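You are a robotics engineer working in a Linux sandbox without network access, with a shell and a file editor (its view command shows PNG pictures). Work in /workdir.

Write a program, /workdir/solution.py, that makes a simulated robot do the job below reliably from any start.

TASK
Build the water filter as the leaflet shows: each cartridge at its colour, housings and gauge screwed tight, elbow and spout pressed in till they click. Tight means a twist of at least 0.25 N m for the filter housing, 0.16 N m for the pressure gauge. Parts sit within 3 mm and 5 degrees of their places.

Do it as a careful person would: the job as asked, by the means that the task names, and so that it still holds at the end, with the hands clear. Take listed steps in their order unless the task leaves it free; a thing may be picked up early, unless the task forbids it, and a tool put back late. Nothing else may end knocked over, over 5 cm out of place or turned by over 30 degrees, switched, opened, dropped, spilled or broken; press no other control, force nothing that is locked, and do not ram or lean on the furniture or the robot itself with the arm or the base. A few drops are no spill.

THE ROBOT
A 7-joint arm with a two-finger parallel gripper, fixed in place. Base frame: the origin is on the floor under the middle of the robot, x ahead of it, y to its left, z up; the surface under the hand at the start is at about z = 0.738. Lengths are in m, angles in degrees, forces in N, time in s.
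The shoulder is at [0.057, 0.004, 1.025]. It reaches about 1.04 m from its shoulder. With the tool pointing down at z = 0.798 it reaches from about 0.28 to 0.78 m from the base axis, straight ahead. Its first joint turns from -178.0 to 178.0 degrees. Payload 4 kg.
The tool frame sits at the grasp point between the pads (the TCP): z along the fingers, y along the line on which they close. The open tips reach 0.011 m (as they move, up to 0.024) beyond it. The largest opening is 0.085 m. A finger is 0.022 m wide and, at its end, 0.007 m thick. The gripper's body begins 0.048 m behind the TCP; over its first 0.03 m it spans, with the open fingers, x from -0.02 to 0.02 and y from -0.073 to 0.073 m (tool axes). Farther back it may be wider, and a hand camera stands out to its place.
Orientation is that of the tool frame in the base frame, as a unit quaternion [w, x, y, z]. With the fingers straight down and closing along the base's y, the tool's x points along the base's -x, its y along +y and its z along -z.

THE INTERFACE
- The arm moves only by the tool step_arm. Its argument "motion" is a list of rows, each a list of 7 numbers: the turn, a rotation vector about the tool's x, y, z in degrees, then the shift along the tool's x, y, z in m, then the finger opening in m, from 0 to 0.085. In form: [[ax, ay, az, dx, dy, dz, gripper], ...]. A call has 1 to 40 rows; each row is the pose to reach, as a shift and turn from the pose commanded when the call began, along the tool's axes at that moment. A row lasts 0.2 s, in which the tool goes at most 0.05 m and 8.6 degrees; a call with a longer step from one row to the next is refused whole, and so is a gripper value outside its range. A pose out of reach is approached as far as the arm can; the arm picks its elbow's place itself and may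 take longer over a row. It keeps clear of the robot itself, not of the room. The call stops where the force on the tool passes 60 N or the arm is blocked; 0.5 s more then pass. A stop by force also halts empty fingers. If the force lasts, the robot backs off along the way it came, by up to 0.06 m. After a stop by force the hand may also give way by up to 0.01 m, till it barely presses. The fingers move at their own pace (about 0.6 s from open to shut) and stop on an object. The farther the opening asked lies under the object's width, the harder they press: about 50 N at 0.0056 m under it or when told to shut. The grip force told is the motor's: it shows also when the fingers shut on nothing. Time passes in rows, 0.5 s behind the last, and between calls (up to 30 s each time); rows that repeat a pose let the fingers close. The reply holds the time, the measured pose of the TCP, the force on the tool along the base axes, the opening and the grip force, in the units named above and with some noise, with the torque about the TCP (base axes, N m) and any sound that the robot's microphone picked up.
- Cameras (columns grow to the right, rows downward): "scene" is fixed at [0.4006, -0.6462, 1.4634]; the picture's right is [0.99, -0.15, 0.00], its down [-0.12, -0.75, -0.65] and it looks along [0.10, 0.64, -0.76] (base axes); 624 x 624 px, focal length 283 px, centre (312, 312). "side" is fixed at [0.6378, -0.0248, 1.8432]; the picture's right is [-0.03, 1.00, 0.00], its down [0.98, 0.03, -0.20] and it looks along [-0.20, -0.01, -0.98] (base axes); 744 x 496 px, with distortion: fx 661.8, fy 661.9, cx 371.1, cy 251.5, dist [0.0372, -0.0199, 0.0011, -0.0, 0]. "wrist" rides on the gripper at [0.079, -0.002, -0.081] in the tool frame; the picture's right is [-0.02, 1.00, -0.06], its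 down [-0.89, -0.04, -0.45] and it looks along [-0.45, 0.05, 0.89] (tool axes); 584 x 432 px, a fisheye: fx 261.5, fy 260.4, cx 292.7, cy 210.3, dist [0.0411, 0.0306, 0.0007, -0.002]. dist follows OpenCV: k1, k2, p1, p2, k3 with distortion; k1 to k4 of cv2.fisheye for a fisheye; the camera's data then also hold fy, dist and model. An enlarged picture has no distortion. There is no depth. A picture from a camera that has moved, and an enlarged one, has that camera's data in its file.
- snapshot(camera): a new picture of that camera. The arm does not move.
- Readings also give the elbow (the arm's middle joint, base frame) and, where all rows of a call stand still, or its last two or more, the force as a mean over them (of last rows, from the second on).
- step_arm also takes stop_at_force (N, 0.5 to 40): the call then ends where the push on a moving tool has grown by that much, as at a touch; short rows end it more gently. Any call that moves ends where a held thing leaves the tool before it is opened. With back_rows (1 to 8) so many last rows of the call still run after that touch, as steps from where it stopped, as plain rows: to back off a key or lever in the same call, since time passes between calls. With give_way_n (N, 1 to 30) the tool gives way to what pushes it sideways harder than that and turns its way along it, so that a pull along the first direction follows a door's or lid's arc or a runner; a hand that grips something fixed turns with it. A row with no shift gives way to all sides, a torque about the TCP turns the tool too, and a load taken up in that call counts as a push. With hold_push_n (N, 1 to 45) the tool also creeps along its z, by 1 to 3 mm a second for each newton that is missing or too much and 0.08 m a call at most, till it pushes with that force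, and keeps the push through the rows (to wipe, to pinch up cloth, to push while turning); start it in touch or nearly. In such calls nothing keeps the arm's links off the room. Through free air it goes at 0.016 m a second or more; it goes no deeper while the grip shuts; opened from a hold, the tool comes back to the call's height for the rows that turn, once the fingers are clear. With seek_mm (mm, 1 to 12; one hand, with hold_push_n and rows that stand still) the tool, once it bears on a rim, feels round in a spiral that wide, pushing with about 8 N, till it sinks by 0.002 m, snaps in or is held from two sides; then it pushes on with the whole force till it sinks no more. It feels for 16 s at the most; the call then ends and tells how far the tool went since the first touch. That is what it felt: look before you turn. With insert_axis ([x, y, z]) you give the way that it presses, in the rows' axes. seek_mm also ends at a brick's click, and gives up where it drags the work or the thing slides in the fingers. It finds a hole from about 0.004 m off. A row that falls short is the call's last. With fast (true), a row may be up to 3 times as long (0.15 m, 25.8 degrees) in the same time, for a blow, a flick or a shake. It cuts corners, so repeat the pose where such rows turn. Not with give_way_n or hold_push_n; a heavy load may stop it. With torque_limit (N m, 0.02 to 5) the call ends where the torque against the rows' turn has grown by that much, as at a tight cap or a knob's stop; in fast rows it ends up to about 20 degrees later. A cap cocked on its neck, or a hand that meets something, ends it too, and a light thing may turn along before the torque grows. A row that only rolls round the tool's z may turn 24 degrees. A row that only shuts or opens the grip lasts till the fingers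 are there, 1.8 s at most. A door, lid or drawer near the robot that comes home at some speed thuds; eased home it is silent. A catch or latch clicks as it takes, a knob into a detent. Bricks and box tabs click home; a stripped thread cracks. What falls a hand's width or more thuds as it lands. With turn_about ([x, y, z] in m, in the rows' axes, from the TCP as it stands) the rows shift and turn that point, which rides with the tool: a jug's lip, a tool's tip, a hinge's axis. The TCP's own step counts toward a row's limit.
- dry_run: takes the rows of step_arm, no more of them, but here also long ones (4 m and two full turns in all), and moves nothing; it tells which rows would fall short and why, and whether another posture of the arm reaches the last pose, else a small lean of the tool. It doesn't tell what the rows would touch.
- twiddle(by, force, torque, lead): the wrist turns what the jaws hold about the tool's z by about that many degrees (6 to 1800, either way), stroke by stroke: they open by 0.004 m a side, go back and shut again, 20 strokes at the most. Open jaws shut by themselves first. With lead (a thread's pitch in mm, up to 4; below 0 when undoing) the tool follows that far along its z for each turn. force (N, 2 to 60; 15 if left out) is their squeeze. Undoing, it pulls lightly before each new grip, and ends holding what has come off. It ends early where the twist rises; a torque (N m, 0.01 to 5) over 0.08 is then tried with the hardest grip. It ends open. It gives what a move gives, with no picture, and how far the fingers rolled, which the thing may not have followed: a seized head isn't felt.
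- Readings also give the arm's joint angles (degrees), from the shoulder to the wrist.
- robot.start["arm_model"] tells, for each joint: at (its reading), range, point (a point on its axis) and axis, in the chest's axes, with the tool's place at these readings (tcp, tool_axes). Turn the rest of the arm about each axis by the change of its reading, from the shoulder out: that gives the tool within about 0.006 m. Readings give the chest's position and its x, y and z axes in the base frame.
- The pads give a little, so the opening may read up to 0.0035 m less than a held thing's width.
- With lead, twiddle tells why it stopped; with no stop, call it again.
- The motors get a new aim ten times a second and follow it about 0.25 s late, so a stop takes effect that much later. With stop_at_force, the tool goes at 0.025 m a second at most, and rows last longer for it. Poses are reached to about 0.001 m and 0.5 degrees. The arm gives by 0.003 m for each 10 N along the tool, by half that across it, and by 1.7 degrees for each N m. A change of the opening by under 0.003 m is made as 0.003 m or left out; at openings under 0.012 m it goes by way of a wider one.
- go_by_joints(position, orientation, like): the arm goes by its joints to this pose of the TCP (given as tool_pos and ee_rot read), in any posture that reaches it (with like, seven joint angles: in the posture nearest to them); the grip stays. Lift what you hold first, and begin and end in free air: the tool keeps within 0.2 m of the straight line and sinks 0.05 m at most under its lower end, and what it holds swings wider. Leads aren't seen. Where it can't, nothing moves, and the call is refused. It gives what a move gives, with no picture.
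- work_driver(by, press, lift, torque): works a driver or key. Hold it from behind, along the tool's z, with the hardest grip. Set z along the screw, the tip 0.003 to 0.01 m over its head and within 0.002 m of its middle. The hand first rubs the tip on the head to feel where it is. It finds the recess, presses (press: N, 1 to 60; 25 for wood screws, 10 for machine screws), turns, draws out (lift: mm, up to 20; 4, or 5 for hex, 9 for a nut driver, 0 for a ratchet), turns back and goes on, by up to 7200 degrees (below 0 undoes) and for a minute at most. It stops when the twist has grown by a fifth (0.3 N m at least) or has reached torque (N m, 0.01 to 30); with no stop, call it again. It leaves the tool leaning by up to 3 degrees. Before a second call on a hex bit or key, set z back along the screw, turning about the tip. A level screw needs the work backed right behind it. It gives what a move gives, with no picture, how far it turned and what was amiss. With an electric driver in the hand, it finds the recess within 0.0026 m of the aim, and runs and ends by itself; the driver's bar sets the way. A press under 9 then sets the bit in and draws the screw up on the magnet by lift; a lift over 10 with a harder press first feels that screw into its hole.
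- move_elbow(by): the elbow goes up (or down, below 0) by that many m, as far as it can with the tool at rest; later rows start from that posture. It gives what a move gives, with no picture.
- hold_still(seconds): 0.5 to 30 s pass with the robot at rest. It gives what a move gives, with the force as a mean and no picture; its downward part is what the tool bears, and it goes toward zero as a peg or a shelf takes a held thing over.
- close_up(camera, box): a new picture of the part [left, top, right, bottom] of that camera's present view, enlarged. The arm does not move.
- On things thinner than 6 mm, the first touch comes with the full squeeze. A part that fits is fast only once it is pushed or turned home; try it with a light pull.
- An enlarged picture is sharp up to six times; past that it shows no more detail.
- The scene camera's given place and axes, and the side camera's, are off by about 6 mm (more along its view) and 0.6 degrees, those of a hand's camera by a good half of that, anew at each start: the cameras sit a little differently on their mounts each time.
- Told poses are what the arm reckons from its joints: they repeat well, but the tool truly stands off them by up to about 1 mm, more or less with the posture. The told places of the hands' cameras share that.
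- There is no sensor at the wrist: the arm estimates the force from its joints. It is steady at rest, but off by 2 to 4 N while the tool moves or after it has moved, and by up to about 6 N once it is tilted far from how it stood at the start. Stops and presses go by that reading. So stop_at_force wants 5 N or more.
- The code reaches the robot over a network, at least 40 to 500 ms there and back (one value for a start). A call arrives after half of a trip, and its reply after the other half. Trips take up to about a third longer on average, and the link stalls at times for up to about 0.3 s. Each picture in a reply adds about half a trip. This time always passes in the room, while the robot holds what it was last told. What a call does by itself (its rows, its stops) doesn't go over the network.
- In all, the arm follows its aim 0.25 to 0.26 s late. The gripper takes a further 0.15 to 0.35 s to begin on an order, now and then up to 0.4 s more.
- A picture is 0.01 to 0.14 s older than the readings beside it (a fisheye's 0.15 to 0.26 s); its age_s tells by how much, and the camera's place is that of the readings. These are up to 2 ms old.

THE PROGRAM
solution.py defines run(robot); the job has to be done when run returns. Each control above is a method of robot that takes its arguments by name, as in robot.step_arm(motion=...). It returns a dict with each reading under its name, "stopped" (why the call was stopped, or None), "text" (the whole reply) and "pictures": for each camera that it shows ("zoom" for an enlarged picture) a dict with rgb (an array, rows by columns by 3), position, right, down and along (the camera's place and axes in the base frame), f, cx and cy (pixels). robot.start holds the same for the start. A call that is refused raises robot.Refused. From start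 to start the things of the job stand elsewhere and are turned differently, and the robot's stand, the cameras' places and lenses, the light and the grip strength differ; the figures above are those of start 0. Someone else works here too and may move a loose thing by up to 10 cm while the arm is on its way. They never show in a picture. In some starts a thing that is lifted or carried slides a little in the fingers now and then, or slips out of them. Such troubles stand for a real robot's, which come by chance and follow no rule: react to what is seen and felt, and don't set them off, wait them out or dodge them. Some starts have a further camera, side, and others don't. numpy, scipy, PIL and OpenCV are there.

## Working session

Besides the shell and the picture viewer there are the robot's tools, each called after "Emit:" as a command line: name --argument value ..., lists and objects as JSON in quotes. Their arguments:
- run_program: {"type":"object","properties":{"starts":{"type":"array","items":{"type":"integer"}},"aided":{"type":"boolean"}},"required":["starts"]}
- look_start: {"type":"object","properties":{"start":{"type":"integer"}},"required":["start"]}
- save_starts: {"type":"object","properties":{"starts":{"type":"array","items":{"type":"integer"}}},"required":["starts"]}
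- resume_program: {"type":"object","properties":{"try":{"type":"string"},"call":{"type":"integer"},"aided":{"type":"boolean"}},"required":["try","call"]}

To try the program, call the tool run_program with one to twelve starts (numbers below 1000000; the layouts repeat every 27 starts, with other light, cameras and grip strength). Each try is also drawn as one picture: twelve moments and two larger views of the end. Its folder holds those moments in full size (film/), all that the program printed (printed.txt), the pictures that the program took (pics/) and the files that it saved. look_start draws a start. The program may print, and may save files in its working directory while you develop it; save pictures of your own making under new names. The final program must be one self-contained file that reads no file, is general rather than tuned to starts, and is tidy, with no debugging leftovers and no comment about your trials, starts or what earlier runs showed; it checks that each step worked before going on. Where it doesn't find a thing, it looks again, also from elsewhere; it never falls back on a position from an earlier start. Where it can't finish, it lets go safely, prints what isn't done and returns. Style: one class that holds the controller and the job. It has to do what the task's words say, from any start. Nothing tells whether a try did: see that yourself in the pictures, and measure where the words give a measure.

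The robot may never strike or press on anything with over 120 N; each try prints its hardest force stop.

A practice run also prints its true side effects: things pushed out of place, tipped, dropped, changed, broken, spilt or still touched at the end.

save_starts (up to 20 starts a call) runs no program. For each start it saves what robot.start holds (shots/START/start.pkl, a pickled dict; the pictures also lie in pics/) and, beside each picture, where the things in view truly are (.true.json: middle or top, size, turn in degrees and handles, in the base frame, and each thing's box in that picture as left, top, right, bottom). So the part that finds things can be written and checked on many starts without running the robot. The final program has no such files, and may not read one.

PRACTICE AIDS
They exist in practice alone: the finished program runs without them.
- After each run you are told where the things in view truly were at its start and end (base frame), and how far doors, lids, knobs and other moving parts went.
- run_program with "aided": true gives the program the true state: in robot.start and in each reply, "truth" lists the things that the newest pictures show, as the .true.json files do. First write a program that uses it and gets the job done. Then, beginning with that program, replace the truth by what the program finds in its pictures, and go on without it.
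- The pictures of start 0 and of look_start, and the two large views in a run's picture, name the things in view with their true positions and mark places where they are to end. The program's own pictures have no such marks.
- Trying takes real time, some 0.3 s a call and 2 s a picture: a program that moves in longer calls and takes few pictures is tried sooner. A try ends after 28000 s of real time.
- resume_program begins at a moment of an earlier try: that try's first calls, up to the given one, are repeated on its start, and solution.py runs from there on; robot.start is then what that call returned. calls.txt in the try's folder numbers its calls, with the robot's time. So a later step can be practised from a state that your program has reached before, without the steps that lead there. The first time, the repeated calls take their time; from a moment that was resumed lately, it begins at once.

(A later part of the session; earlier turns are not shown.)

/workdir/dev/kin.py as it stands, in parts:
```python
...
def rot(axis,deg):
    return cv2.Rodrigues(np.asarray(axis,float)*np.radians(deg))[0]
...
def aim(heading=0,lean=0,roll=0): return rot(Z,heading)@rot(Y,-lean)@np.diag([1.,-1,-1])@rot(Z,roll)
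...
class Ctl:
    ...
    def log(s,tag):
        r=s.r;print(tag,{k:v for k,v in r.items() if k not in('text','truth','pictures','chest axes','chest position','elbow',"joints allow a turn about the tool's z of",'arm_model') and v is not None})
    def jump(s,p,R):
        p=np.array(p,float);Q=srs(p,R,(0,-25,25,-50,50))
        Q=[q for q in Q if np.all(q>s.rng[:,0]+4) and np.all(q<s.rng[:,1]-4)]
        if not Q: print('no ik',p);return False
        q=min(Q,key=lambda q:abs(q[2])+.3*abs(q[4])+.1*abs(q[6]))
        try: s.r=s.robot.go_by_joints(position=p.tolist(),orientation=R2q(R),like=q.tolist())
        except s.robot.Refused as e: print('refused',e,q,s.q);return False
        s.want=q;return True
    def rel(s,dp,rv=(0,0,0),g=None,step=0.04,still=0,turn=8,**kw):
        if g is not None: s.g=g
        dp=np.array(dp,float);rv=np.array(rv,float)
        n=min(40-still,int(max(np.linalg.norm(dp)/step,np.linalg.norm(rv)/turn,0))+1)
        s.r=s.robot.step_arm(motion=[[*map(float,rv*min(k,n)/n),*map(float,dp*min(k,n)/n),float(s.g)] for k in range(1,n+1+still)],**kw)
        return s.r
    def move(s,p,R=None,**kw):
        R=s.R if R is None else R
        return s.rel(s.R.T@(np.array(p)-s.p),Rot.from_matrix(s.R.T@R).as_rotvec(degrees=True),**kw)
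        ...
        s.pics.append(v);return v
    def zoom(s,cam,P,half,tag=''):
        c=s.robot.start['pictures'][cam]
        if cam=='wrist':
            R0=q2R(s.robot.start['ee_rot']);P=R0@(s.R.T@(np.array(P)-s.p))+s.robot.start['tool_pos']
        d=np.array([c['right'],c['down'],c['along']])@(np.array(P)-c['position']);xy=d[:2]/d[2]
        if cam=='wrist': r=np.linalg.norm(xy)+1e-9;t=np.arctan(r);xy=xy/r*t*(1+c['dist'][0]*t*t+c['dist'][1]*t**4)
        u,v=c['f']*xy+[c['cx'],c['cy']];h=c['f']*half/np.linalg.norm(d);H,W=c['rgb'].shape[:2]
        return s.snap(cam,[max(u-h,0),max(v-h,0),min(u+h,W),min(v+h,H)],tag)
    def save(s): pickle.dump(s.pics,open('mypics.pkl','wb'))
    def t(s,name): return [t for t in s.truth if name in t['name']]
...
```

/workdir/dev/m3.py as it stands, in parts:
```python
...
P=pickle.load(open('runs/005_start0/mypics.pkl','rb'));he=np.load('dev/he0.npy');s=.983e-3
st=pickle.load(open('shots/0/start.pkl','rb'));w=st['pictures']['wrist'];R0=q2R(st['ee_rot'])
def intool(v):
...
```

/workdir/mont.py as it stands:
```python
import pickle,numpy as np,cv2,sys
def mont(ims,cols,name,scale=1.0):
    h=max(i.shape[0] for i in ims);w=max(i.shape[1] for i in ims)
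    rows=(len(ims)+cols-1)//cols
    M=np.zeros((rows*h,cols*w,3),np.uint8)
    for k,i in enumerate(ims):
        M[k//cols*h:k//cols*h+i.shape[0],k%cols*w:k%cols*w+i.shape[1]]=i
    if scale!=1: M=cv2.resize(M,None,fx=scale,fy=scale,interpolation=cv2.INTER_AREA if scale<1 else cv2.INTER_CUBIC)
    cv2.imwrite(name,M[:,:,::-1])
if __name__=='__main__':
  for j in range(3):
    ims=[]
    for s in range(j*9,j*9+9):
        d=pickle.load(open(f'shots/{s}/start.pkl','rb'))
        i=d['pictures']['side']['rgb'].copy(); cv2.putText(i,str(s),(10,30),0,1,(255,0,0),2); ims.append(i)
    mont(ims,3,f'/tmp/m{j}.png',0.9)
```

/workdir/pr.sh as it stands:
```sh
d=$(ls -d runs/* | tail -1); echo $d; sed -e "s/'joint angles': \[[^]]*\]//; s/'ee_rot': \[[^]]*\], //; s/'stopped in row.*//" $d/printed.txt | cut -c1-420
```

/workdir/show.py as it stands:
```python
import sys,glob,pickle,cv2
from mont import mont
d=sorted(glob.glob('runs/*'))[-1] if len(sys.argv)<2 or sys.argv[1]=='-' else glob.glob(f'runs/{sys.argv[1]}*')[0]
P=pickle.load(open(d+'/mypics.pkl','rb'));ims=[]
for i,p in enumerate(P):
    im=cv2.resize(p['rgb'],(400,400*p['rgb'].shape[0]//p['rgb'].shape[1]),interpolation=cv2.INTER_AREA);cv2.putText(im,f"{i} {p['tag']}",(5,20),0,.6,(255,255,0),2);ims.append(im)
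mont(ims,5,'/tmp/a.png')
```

Emit:
run_program --starts '[0]' --aided true

```text
start 0: the program ran to its end; ended at 58 s after 44 calls; force stops 0; side effects: none; picture: runs/006_start0/film.png
truly, at the start (base frame, m): filter base middle [0.476, 0.026, 0.767], turned -20.0 degrees; sealing ring middle [0.348, 0.266, 0.757], turned 108.0 degrees; white cartridge middle [0.389, -0.271, 0.787], turned -59.0 degrees; sealing ring middle [0.436, 0.247, 0.757], turned 91.0 degrees; black cartridge middle [0.66, 0.372, 0.787], turned -175.0 degrees; sealing ring middle [0.526, 0.233, 0.757], turned 61.0 degrees; orange cartridge middle [0.645, 0.305, 0.787], turned 153.0 degrees; filter housing middle [0.412, 0.338, 0.802], turned -134.0 degrees; filter housing middle [0.484, -0.216, 0.765], turned -129.0 degrees; filter housing middle [0.644, -0.232, 0.765], turned -108.0 degrees; pressure gauge middle [0.495, -0.392, 0.757], turned -14.0 degrees; inlet elbow middle [0.481, -0.473, 0.745], turned 135.0 degrees; swan-neck spout middle [0.591, -0.371, 0.823], turned -2.0 degrees; fitting block middle [0.508, -0.339, 0.751], turned -92.0 degrees; leaflet middle [0.804, 0.086, 0.871], turned -88.0 degrees; seal rest middle [0.436, 0.249, 0.746], turned -100.0 degrees
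truly, at the end (base frame, m): filter base middle [0.476, 0.026, 0.767], turned -20.0 degrees; sealing ring middle [0.348, 0.266, 0.757], turned 108.0 degrees; white cartridge middle [0.389, -0.271, 0.787], turned -59.0 degrees; sealing ring middle [0.437, 0.248, 0.757], turned 92.0 degrees; black cartridge middle [0.66, 0.372, 0.787], turned -175.0 degrees; sealing ring middle [0.526, 0.233, 0.757], turned 61.0 degrees; orange cartridge middle [0.645, 0.305, 0.787], turned 153.0 degrees; filter housing middle [0.412, 0.338, 0.802], turned -134.0 degrees; filter housing middle [0.484, -0.216, 0.765], turned -129.0 degrees; filter housing middle [0.644, -0.232, 0.765], turned -108.0 degrees; pressure gauge middle [0.495, -0.392, 0.757], turned -14.0 degrees; inlet elbow middle [0.481, -0.473, 0.745], turned 135.0 degrees; swan-neck spout middle [0.591, -0.371, 0.823], turned -2.0 degrees; seal rest middle [0.436, 0.249, 0.746], turned -100.0 degrees; leaflet middle [0.804, 0.086, 0.871], turned -88.0 degrees; fitting block middle [0.508, -0.339, 0.751], turned -92.0 degrees
 [0.0, 0.996, -0.087, 0.001], 'force': [1.8, -0.6, 3.8], 'torque': [-0.11, 0.25, 0.17], 'finger_gap': 0.0552, 'grip_force': 0.3, 'joint angles': [15.3, 31.0, 0.0, 124.0, 0.0, 24.9, -25.3]}
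[([0.348, 0.266, 0.757], [0.057, 0.057, 0.004], 0), ([0.436, 0.247, 0.757], [0.057, 0.057, 0.004], 0), ([0.526, 0.233, 0.757], [0.057, 0.057, 0.004], 0)]
[([0.348, 0.266, 0.757], [0.057, 0.057, 0.004], 0), ([0.436, 0.247, 0.757], [0.057, 0.057, 0.004], 0), ([0.526, 0.233, 0.757], [0.057, 0.057, 0.004], 0)]
err [0.     0.2    0.6139]
grip {'time_s': 41.0, 'tool_pos': [0.4357, 0.2471, 0.7699], 'ee_rot': [-0.003, 0.996, -0.087, -0.001], 'force': [0.7, -0.2, -0.2], 'mean force': [0.63, -0.35, 0.02], 'torque': [0.04, 0.05, 0.05], 'finger_gap': 0.052, 'grip_force': 0.3, 'joint angles': [32.6, 41.1, -0.5, 105.6, 0.1, 33.2, -43.1]}
lift {'time_s': 43.2, 'tool_pos': [0.436, 0.2466, 0.8295], 'ee_rot': [-0.003, 0.996, -0.087, 0.0], 'force': [0.2, -1.1, 2.5], 'torque': [0.23, 0.13, 0.13], 'finger_gap': 0.0544, 'grip_force': 0.1, 'joint angles': [32.6, 34.3, -0.5, 103.5, 0.0, 41.9, -43.0]}
err [-0.3743  0.2091 -0.5361]
down {'time_s': 49.2, 'tool_pos': [0.4886, 0.0589, 0.7989], 'ee_rot': [0.002, 0.996, -0.086, 0.0], 'force': [-0.4, 0.2, 1.7], 'torque': [-0.08, -0.13, 0.15], 'finger_gap': 0.0544, 'grip_force': 0.0, 'joint angles': [7.5, 36.4, -0.4, 108.0, 0.8, 35.7, -18.4]}
[([0.348, 0.266, 0.757], [0.057, 0.057, 0.004], 0), ([0.437, 0.248, 0.757], [0.057, 0.057, 0.004], 0), ([0.526, 0.233, 0.757], [0.057, 0.057, 0.004], 0)]
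down {'time_s': 51.0, 'tool_pos': [0.4878, 0.0584, 0.7943], 'ee_rot': [0.002, 0.996, -0.086, 0.0], 'force': [-0.6, 0.7, 1.4], 'torque': [-0.12, -0.06, 0.11], 'finger_gap': 0.0544, 'grip_force': 0.1, 'joint angles': [7.5, 36.9, -0.4, 108.3, 0.8, 34.9, -18.4]}
[([0.348, 0.266, 0.757], [0.057, 0.057, 0.004], 0), ([0.437, 0.248, 0.757], [0.057, 0.057, 0.004], 0), ([0.526, 0.233, 0.757], [0.057, 0.057, 0.004], 0)]
down {'time_s': 53.6, 'tool_pos': [0.4883, 0.0583, 0.7916], 'ee_rot': [0.0, 0.996, -0.085, 0.0], 'force': [-1.1, 0.7, 5.2], 'torque': [-0.01, -0.04, 0.05], 'finger_gap': 0.0536, 'grip_force': 0.3, 'joint angles': [7.2, 37.2, -0.6, 108.3, 0.7, 34.5, -18.0]}
[([0.348, 0.266, 0.757], [0.057, 0.057, 0.004], 0), ([0.437, 0.248, 0.757], [0.057, 0.057, 0.004], 0), ([0.526, 0.233, 0.757], [0.057, 0.057, 0.004], 0)]
[([0.348, 0.266, 0.757], [0.057, 0.057, 0.004], 0), ([0.437, 0.248, 0.757], [0.057, 0.057, 0.004], 0), ([0.526, 0.233, 0.757], [0.057, 0.057, 0.004], 0)]
```

```bash
cd /workdir; sh pr.sh | head -12; python3 show.py
```

```text
runs/006_start0
err [ 0.5     0.     -0.5876]
grip {'time_s': 18.2, 'tool_pos': [0.349, 0.2657, 0.7684], 'force': [0.3, -0.5, 1.9], 'mean force': [0.28, -0.47, 2.11], 'torque': [0.05, 0.13, 0.14], 'finger_gap': 0.0552, 'grip_force': 0.0, }
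lift {'time_s': 19.7, 'tool_pos': [0.3485, 0.2652, 0.8292], 'force': [-0.2, 1.3, 2.2], 'torque': [-0.22, 0.05, -0.03], 'finger_gap': 0.0556, 'grip_force': 0.8, }
err [ 0.7854  0.1824 -0.0376]
down {'time_s': 25.7, 'tool_pos': [0.3967, 0.0931, 0.799], 'force': [1.0, -1.0, 0.8], 'torque': [0.16, 0.26, 0.12], 'finger_gap': 0.0552, 'grip_force': 0.0, }
[([0.348, 0.266, 0.757], [0.057, 0.057, 0.004], 0), ([0.436, 0.247, 0.757], [0.057, 0.057, 0.004], 0), ([0.526, 0.233, 0.757], [0.057, 0.057, 0.004], 0)]
down {'time_s': 27.6, 'tool_pos': [0.3964, 0.0928, 0.7935], 'force': [0.5, -0.6, 1.2], 'torque': [0.11, 0.2, 0.2], 'finger_gap': 0.0552, 'grip_force': 0.0, }
[([0.348, 0.266, 0.757], [0.057, 0.057, 0.004], 0), ([0.436, 0.247, 0.757], [0.057, 0.057, 0.004], 0), ([0.526, 0.233, 0.757], [0.057, 0.057, 0.004], 0)]
down {'time_s': 29.5, 'tool_pos': [0.3974, 0.0932, 0.791], 'force': [1.8, -0.6, 3.8], 'torque': [-0.11, 0.25, 0.17], 'finger_gap': 0.0552, 'grip_force': 0.3, }
[([0.348, 0.266, 0.757], [0.057, 0.057, 0.004], 0), ([0.436, 0.247, 0.757], [0.057, 0.057, 0.004], 0), ([0.526, 0.233, 0.757], [0.057, 0.057, 0.004], 0)]
[([0.348, 0.266, 0.757], [0.057, 0.057, 0.004], 0), ([0.436, 0.247, 0.757], [0.057, 0.057, 0.004], 0), ([0.526, 0.233, 0.757], [0.057, 0.057, 0.004], 0)]
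```

View /tmp/a.png

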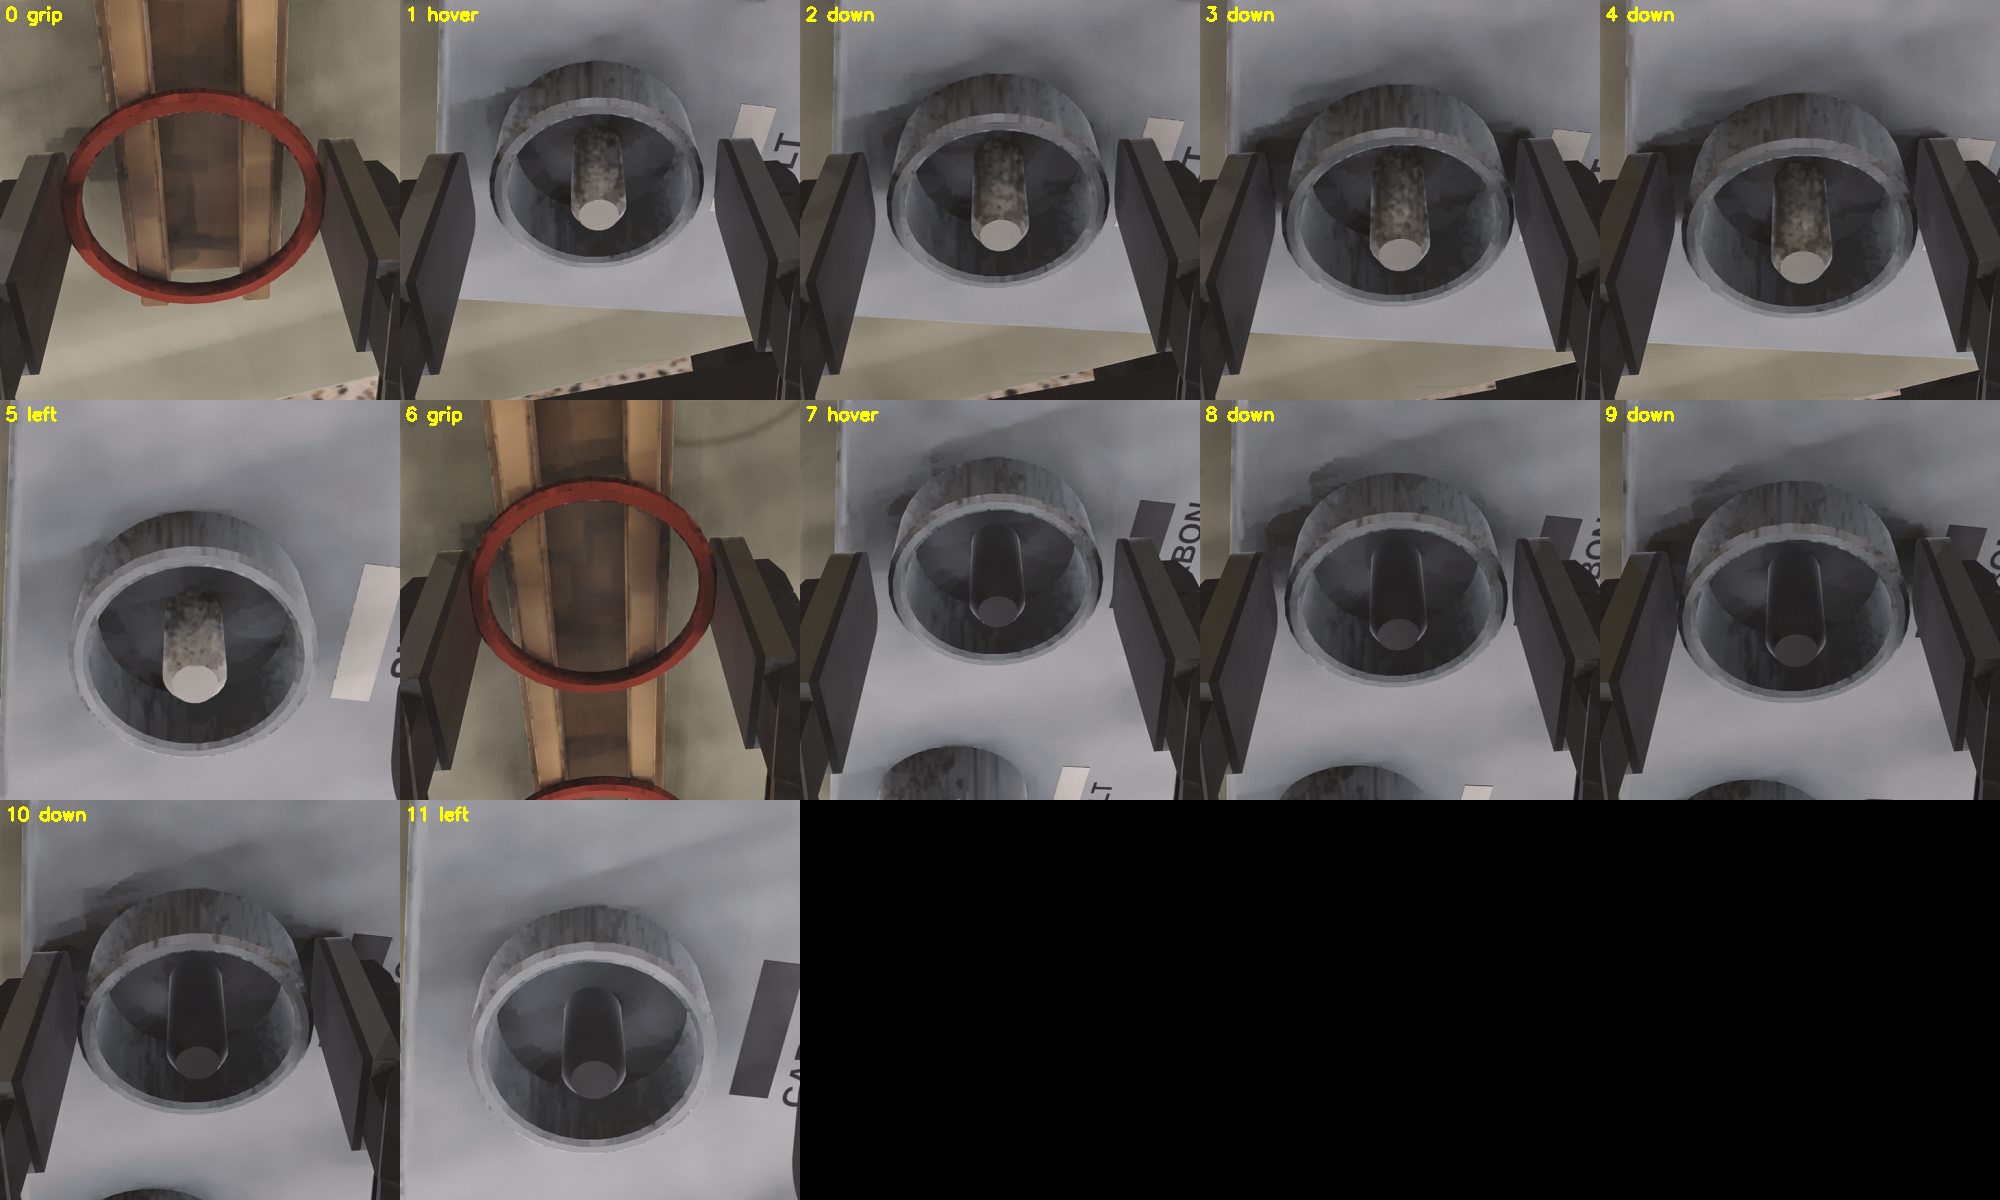

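```bash
cd /workdir && cat > dev/common0.py <<'E'
S=.983e-3;ZT=.738;B0=np.array([.4761,.0265,ZT]);BR=rot(Z,-20.19)
def bp(x,y,z): return B0+BR@np.array([x,y,z])*S
def tip(g): return np.sqrt(.05715**2-(g/2-.00585)**2)-.0335
def hand(c,tag,z=.03,half=.06,y=0,name='ring'):
    v=c.zoom('wrist',c.p+z*c.R[:,2]+y*c.R[:,1],half,tag)
    T=[t for t in v['reply'].get('truth',[]) if name in t['name']]
    if T: t=min(T,key=lambda t:np.linalg.norm(t['centre']-c.p));print('  pic',len(c.pics)-1,tag,t['centre'],t['yaw'],t['tilt'],t['foot_top_z'])
def exact(c,p,R):
    c.move(p,R,still=1);c.move(p,R,still=1)
def _log(s,tag):
    r=s.r;print(tag,r['time_s'],r['tool_pos'],'F',r.get('mean force',r['force']),'T',r['torque'],'g',r['finger_gap'],r['grip_force'],{k:(v[:110] if isinstance(v,str) else v) for k,v in r.items() if k not in('time_s','tool_pos','ee_rot','force','mean force','torque','finger_gap','grip_force','joint angles','text','truth','pictures','chest axes','chest position','elbow',"joints allow a turn about the tool's z of",'arm_model') and v is not None and not k.startswith('stopped in')} or '')
Ctl.log=_log
E
cat > dev/e4.py <<'E'
def run(robot):
    np.set_printoptions(precision=4,suppress=True,linewidth=150)
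    c=Ctl(robot)
    try:
        R=aim(-10);y=R[:,1]
        for k,(xy,g0,g,off,dep) in enumerate((((.3485,.2657),.02,0,.0255,.004),((.436,.247),.07,.045,0,.004),((.526,.233),.07,.056,0,.003))):
            z=.7565+tip(g)-dep;P=np.array([*xy,z])+off*y
            c.move(P+[0,0,.05],R,g=g0);exact(c,P,R)
            c.rel([0,0,0],g=g,still=1);c.log('grip');hand(c,'grip',.015,.04,-off);c.rel([0,0,-.06]);c.log('lift')
            P=bp(-100+100*k,35,50)+[0,0,tip(g)+.001]+off*y
            c.move([*P[:2],.84],R);hand(c,'held',.015,.04,-off);exact(c,P,R);c.log('low');hand(c,'low',.015,.04,-off)
            if k==2: c.rel([0,0,.012],step=.002);c.log('down');hand(c,'down',.015,.04)
            c.rel([0,0,0],g=(.014,.064,.064)[k],still=1);hand(c,'open',.015,.04,-off);c.rel([0,0,-.04]);hand(c,'left',.06,.04,-off)
    finally: c.save()
E
cat dev/kin.py dev/common0.py dev/e4.py > solution.py
```

```text
(no output)
```

Emit:
resume_program --try "006_start0" --call 3 --aided true

```text
start 0: the program crashed; ended at 18 s after 4 calls; force stops 0; side effects: wf rest is still touched; wf seal0 is still touched; picture: runs/007_start0/film.png
truly, at the start (base frame, m): filter base middle [0.476, 0.026, 0.767], turned -20.0 degrees; sealing ring middle [0.348, 0.266, 0.757], turned 108.0 degrees; white cartridge middle [0.389, -0.271, 0.787], turned -59.0 degrees; sealing ring middle [0.436, 0.247, 0.757], turned 91.0 degrees; black cartridge middle [0.66, 0.372, 0.787], turned -175.0 degrees; sealing ring middle [0.526, 0.233, 0.757], turned 61.0 degrees; orange cartridge middle [0.645, 0.305, 0.787], turned 153.0 degrees; filter housing middle [0.412, 0.338, 0.802], turned -134.0 degrees; filter housing middle [0.484, -0.216, 0.765], turned -129.0 degrees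; filter housing middle [0.644, -0.232, 0.765], turned -108.0 degrees; pressure gauge middle [0.495, -0.392, 0.757], turned -14.0 degrees; inlet elbow middle [0.481, -0.473, 0.745], turned 135.0 degrees; swan-neck spout middle [0.591, -0.371, 0.823], turned -2.0 degrees; fitting block middle [0.508, -0.339, 0.751], turned -92.0 degrees; leaflet middle [0.804, 0.086, 0.871], turned -88.0 degrees; seal rest middle [0.436, 0.249, 0.746], turned -100.0 degrees
truly, at the end (base frame, m): filter base middle [0.476, 0.026, 0.767], turned -20.0 degrees; sealing ring middle [0.349, 0.266, 0.757], turned 108.0 degrees; white cartridge middle [0.389, -0.271, 0.787], turned -59.0 degrees; sealing ring middle [0.436, 0.24, 0.756], turned 91.0 degrees; black cartridge middle [0.66, 0.372, 0.787], turned -175.0 degrees; sealing ring middle [0.526, 0.227, 0.756], turned 62.0 degrees; orange cartridge middle [0.645, 0.305, 0.787], turned 153.0 degrees; filter housing middle [0.412, 0.338, 0.802], turned -134.0 degrees; filter housing middle [0.484, -0.216, 0.765], turned -129.0 degrees; filter housing middle [0.644, -0.232, 0.765], turned -108.0 degrees; pressure gauge middle [0.495, -0.392, 0.757], turned -14.0 degrees; inlet elbow middle [0.481, -0.473, 0.745], turned 135.0 degrees; swan-neck spout middle [0.591, -0.371, 0.823], turned -2.0 degrees; seal rest middle [0.436, 0.243, 0.746], turned -100.0 degrees
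grip 18.4 [0.345, 0.2413, 0.7786] F [-1.34, 0.36, 13.36] T [0.24, 0.1, 0.07] g 0.0064 48.8 
Traceback (most recent call last):
  File "solution.py", line 108, in run
    c.rel([0,0,0],g=g,still=1);c.log('grip');hand(c,'grip',.015,.04,-off);c.rel([0,0,-.06]);c.log('lift')
                                             ~~~~^^^^^^^^^^^^^^^^^^^^^^^^
  File "solution.py", line 92, in hand
    v=c.zoom('wrist',c.p+z*c.R[:,2]+y*c.R[:,1],half,tag)
  File "solution.py", line 77, in zoom
    c=s.robot.start['pictures'][cam]
      ~~~~~~~~~~~~~~~~~~~~~~~~~^^^^^
KeyError: 'wrist'
```

```bash
cd /workdir; sh pr.sh | head -12; python3 show.py
```

```text
runs/007_start0
grip 18.4 [0.345, 0.2413, 0.7786] F [-1.34, 0.36, 13.36] T [0.24, 0.1, 0.07] g 0.0064 48.8 
Traceback (most recent call last):
  File "solution.py", line 108, in run
    c.rel([0,0,0],g=g,still=1);c.log('grip');hand(c,'grip',.015,.04,-off);c.rel([0,0,-.06]);c.log('lift')
                                             ~~~~^^^^^^^^^^^^^^^^^^^^^^^^
  File "solution.py", line 92, in hand
    v=c.zoom('wrist',c.p+z*c.R[:,2]+y*c.R[:,1],half,tag)Traceback (most recent call last):
  File "/workdir/show.py", line 7, in <module>
    mont(ims,5,'/tmp/a.png')
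    ~~~~^^^^^^^^^^^^^^^^^^^^
  File "/workdir/mont.py", line 3, in mont
    h=max(i.shape[0] for i in ims);w=max(i.shape[1] for i in ims)
ValueError: max() iterable argument is empty
```

View /tmp/a.png

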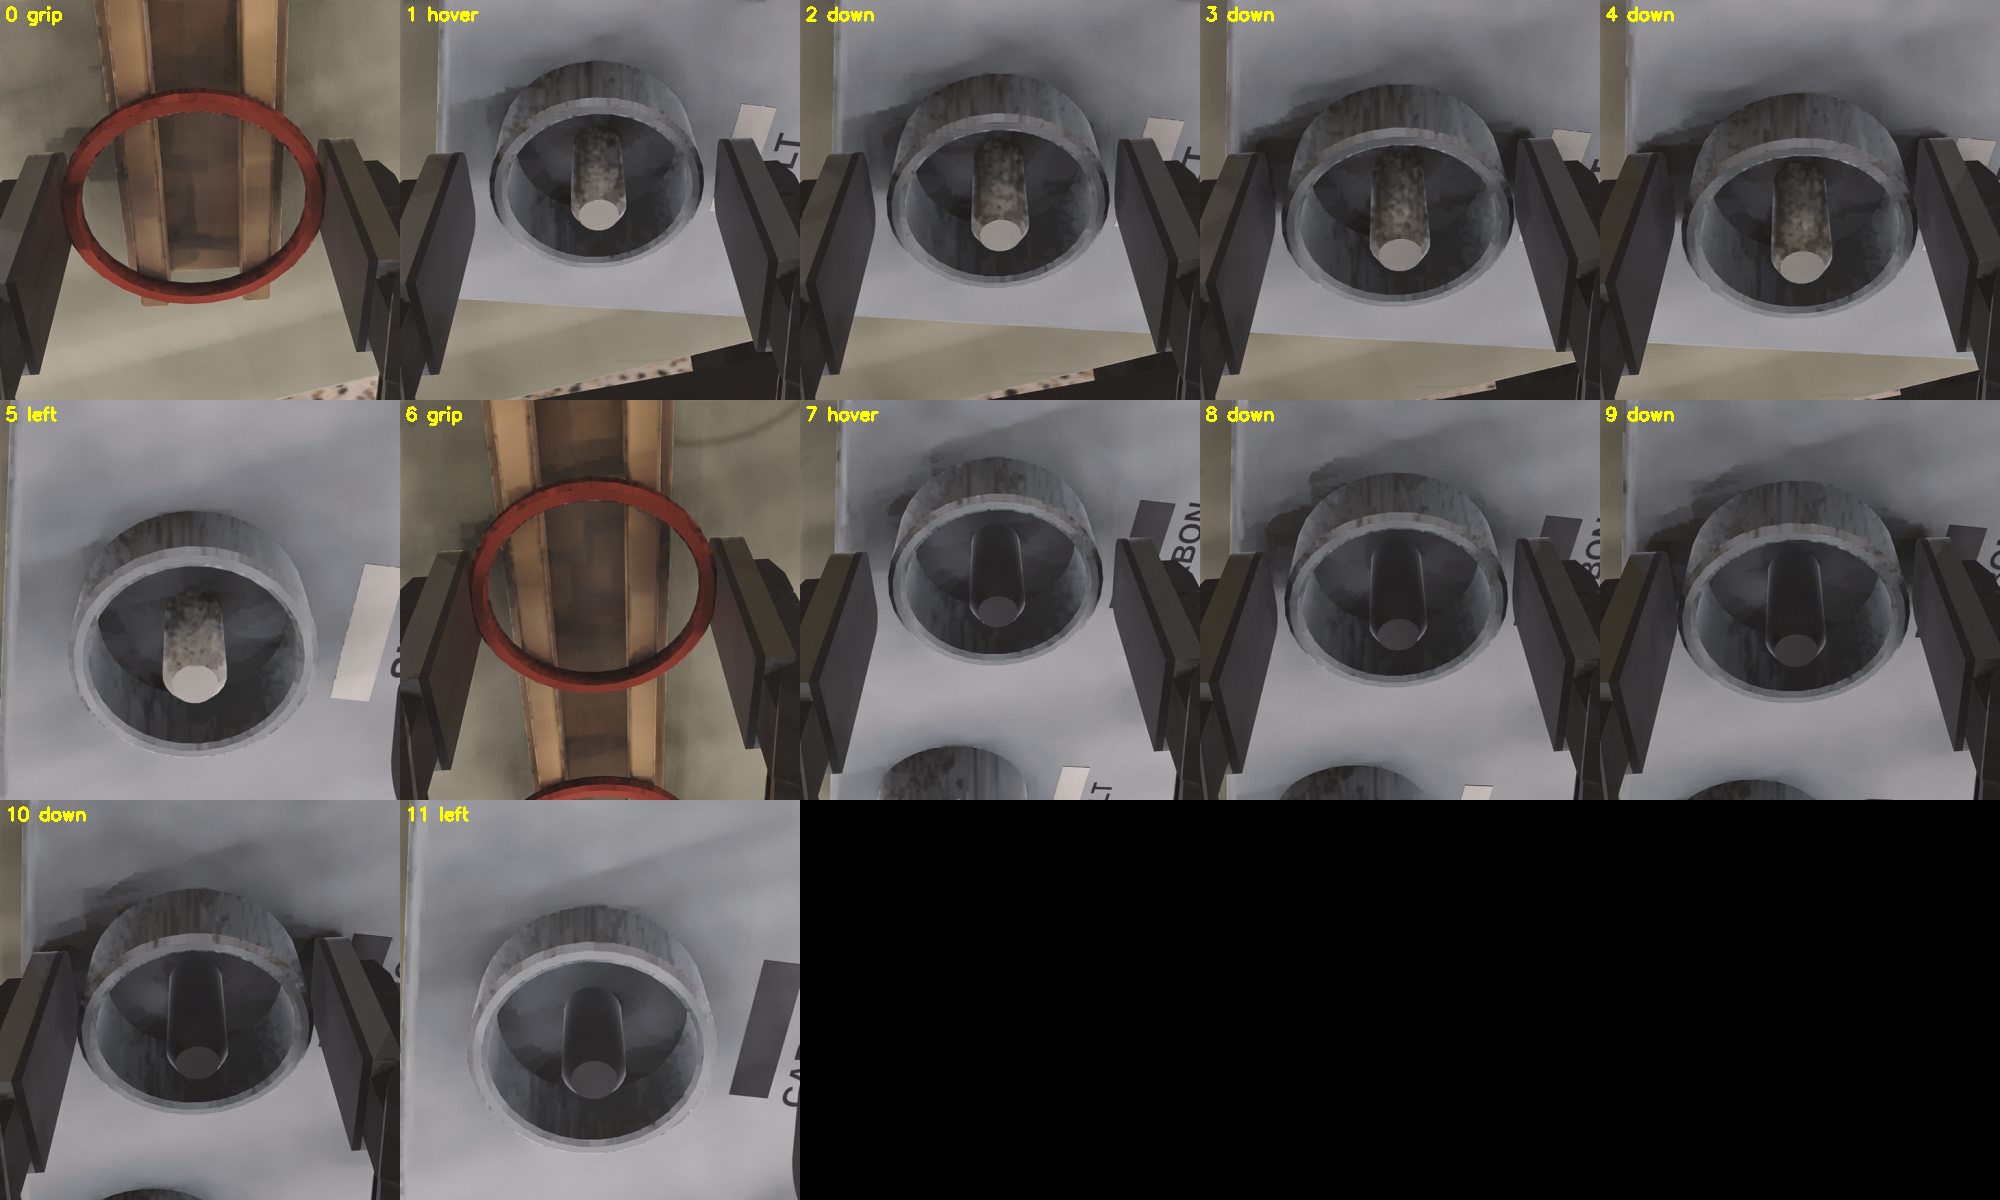

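```bash
cd /workdir && python3 - <<'E'
import pickle,numpy as np
d=pickle.load(open('shots/0/start.pkl','rb'))
st={'tool_pos':d['tool_pos'],'ee_rot':d['ee_rot'],'pictures':{k:{a:(b if a!='rgb' else b.shape) for a,b in v.items()} for k,v in d['pictures'].items()}}
s=open('dev/common0.py').read()
open('dev/common0.py','w').write('from numpy import array\nST='+repr(st)+'\nfor v in ST["pictures"].values(): v["rgb"]=np.zeros(v["rgb"],np.uint8)\n'+s)
s=open('dev/kin.py').read()
a,b=s.split('def zoom');open('dev/kin.py','w').write(a+'def zoom'+b.replace('s.robot.start','ST'))
s=open('dev/e4.py').read()
open('dev/e4.py','w').write(s.replace(".02,0,.0255,.004",".02,0,.0255,.0012").replace("    try:\n","    try:\n        c.move([.4,0,1.15]);c.jump([.4,0,1.15],aim(0));c.jump([.35,.26,.86],aim(-10))\n"))
E
cat dev/kin.py dev/common0.py dev/e4.py > solution.py
```

```text
(no output)
```

Emit:
run_program --starts '[0]' --aided true

```text
start 0: the program ran to its end; ended at 64 s after 50 calls; force stops 0; side effects: the hand isn't clear of wf seal2; picture: runs/008_start0/film.png
truly, at the start (base frame, m): filter base middle [0.476, 0.026, 0.767], turned -20.0 degrees; sealing ring middle [0.348, 0.266, 0.757], turned 108.0 degrees; white cartridge middle [0.389, -0.271, 0.787], turned -59.0 degrees; sealing ring middle [0.436, 0.247, 0.757], turned 91.0 degrees; black cartridge middle [0.66, 0.372, 0.787], turned -175.0 degrees; sealing ring middle [0.526, 0.233, 0.757], turned 61.0 degrees; orange cartridge middle [0.645, 0.305, 0.787], turned 153.0 degrees; filter housing middle [0.412, 0.338, 0.802], turned -134.0 degrees; filter housing middle [0.484, -0.216, 0.765], turned -129.0 degrees; filter housing middle [0.644, -0.232, 0.765], turned -108.0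 degrees; pressure gauge middle [0.495, -0.392, 0.757], turned -14.0 degrees; inlet elbow middle [0.481, -0.473, 0.745], turned 135.0 degrees; swan-neck spout middle [0.591, -0.371, 0.823], turned -2.0 degrees; fitting block middle [0.508, -0.339, 0.751], turned -92.0 degrees; leaflet middle [0.804, 0.086, 0.871], turned -88.0 degrees; seal rest middle [0.436, 0.249, 0.746], turned -100.0 degrees
truly, at the end (base frame, m): filter base middle [0.476, 0.027, 0.767], turned -20.0 degrees; sealing ring middle [0.395, 0.092, 0.773], turned 112.0 degrees; white cartridge middle [0.389, -0.271, 0.787], turned -59.0 degrees; sealing ring middle [0.435, 0.233, 0.757], turned 90.0 degrees; black cartridge middle [0.66, 0.372, 0.787], turned -175.0 degrees; sealing ring middle [0.562, 0.002, 0.799], turned 170.0 degrees; orange cartridge middle [0.645, 0.305, 0.787], turned 153.0 degrees; filter housing middle [0.412, 0.338, 0.802], turned -134.0 degrees; filter housing middle [0.484, -0.216, 0.765], turned -129.0 degrees; filter housing middle [0.644, -0.232, 0.765], turned -108.0 degrees; pressure gauge middle [0.495, -0.392, 0.757], turned -14.0 degrees; inlet elbow middle [0.481, -0.473, 0.745], turned 135.0 degrees; swan-neck spout middle [0.591, -0.371, 0.823], turned -2.0 degrees; leaflet middle [0.804, 0.086, 0.871], turned -88.0 degrees; seal rest middle [0.437, 0.248, 0.746], turned -99.0 degrees; fitting block middle [0.508, -0.339, 0.751], turned -92.0 degrees
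grip 18.2 [0.3442, 0.2416, 0.7787] F [-0.07, 0.7, 3.2] T [0.01, 0.04, 0.08] g 0.0064 48.6 
  pic 0 grip [0.348, 0.266, 0.757] 111.0 0 [0.755, 0.759]
lift 19.7 [0.3444, 0.2408, 0.8387] F [-0.3, 1.0, 1.9] T [-0.18, -0.02, 0.01] g 0.0064 48.7 
  pic 1 held [0.395, 0.092, 0.817] 111.0 0 [0.815, 0.819]
low 24.1 [0.3923, 0.0677, 0.813] F [-0.5, -0.1, 8.9] T [0.03, 0.11, 0.15] g 0.0064 48.9 
  pic 2 low [0.396, 0.093, 0.791] 111.0 0 [0.789, 0.793]
  pic 3 open [0.395, 0.092, 0.773] 112.0 0 [0.771, 0.775]
  pic 4 left [0.395, 0.092, 0.773] 112.0 0 [0.771, 0.775]
grip 34.8 [0.4364, 0.2472, 0.7743] F [-0.16, 0.57, 0.58] T [-0.16, 0.12, 0.08] g 0.0448 0.1 
  pic 5 grip [0.435, 0.233, 0.757] 90.0 0 [0.755, 0.759]
lift 37.0 [0.4363, 0.2475, 0.8331] F [0.7, -0.8, 0.6] T [0.18, 0.12, 0.03] g 0.0448 0.0 
  pic 6 held [0.395, 0.092, 0.773] 112.0 0 [0.771, 0.775]
low 41.5 [0.4877, 0.059, 0.8092] F [0.8, -0.4, 1.6] T [-0.55, 0.33, 0.06] g 0.0452 1.6 
  pic 7 low [0.395, 0.092, 0.773] 112.0 0 [0.771, 0.775]
  pic 8 open [0.395, 0.092, 0.773] 112.0 0 [0.771, 0.775]
  pic 9 left [0.395, 0.092, 0.773] 112.0 0 [0.771, 0.775]
grip 52.3 [0.5263, 0.2348, 0.7733] F [0.36, -0.36, 0.11] T [0.01, -0.06, 0.1] g 0.0564 0.1 
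  pic 10 grip [0.526, 0.235, 0.757] 63.0 0 [0.755, 0.759]
lift 53.7 [0.526, 0.2338, 0.8333] F [-0.2, -0.6, 1.7] T [0.12, 0.14, 0.04] g 0.0564 1.3 
  pic 11 held [0.579, 0.025, 0.823] 62.0 0 [0.821, 0.825]
low 58.2 [0.5812, 0.0252, 0.808] F [-0.3, 1.4, 0.8] T [-0.2, 0.0, 0.0] g 0.056 0.0 
  pic 12 low [0.579, 0.025, 0.784] 63.0 18 [0.771, 0.796]
down 60.7 [0.5807, 0.0252, 0.7962] F [-1.4, -1.6, 1.4] T [0.05, -0.14, 0.13] g 0.056 1.2 
  pic 13 down [0.565, 0.004, 0.805] 118.0 86 [0.775, 0.835]
  pic 14 open [0.562, 0.002, 0.799] 170.0 90 [0.766, 0.832]
  pic 15 left [0.562, 0.002, 0.799] 170.0 90 [0.766, 0.832]
```

```bash
cd /workdir; sh pr.sh | head -8; python3 show.py
```

```text
runs/008_start0
grip 18.2 [0.3442, 0.2416, 0.7787] F [-0.07, 0.7, 3.2] T [0.01, 0.04, 0.08] g 0.0064 48.6 
  pic 0 grip [0.348, 0.266, 0.757] 111.0 0 [0.755, 0.759]
lift 19.7 [0.3444, 0.2408, 0.8387] F [-0.3, 1.0, 1.9] T [-0.18, -0.02, 0.01] g 0.0064 48.7 
  pic 1 held [0.395, 0.092, 0.817] 111.0 0 [0.815, 0.819]
low 24.1 [0.3923, 0.0677, 0.813] F [-0.5, -0.1, 8.9] T [0.03, 0.11, 0.15] g 0.0064 48.9 
  pic 2 low [0.396, 0.093, 0.791] 111.0 0 [0.789, 0.793]
  pic 3 open [0.395, 0.092, 0.773] 112.0 0 [0.771, 0.775]
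```

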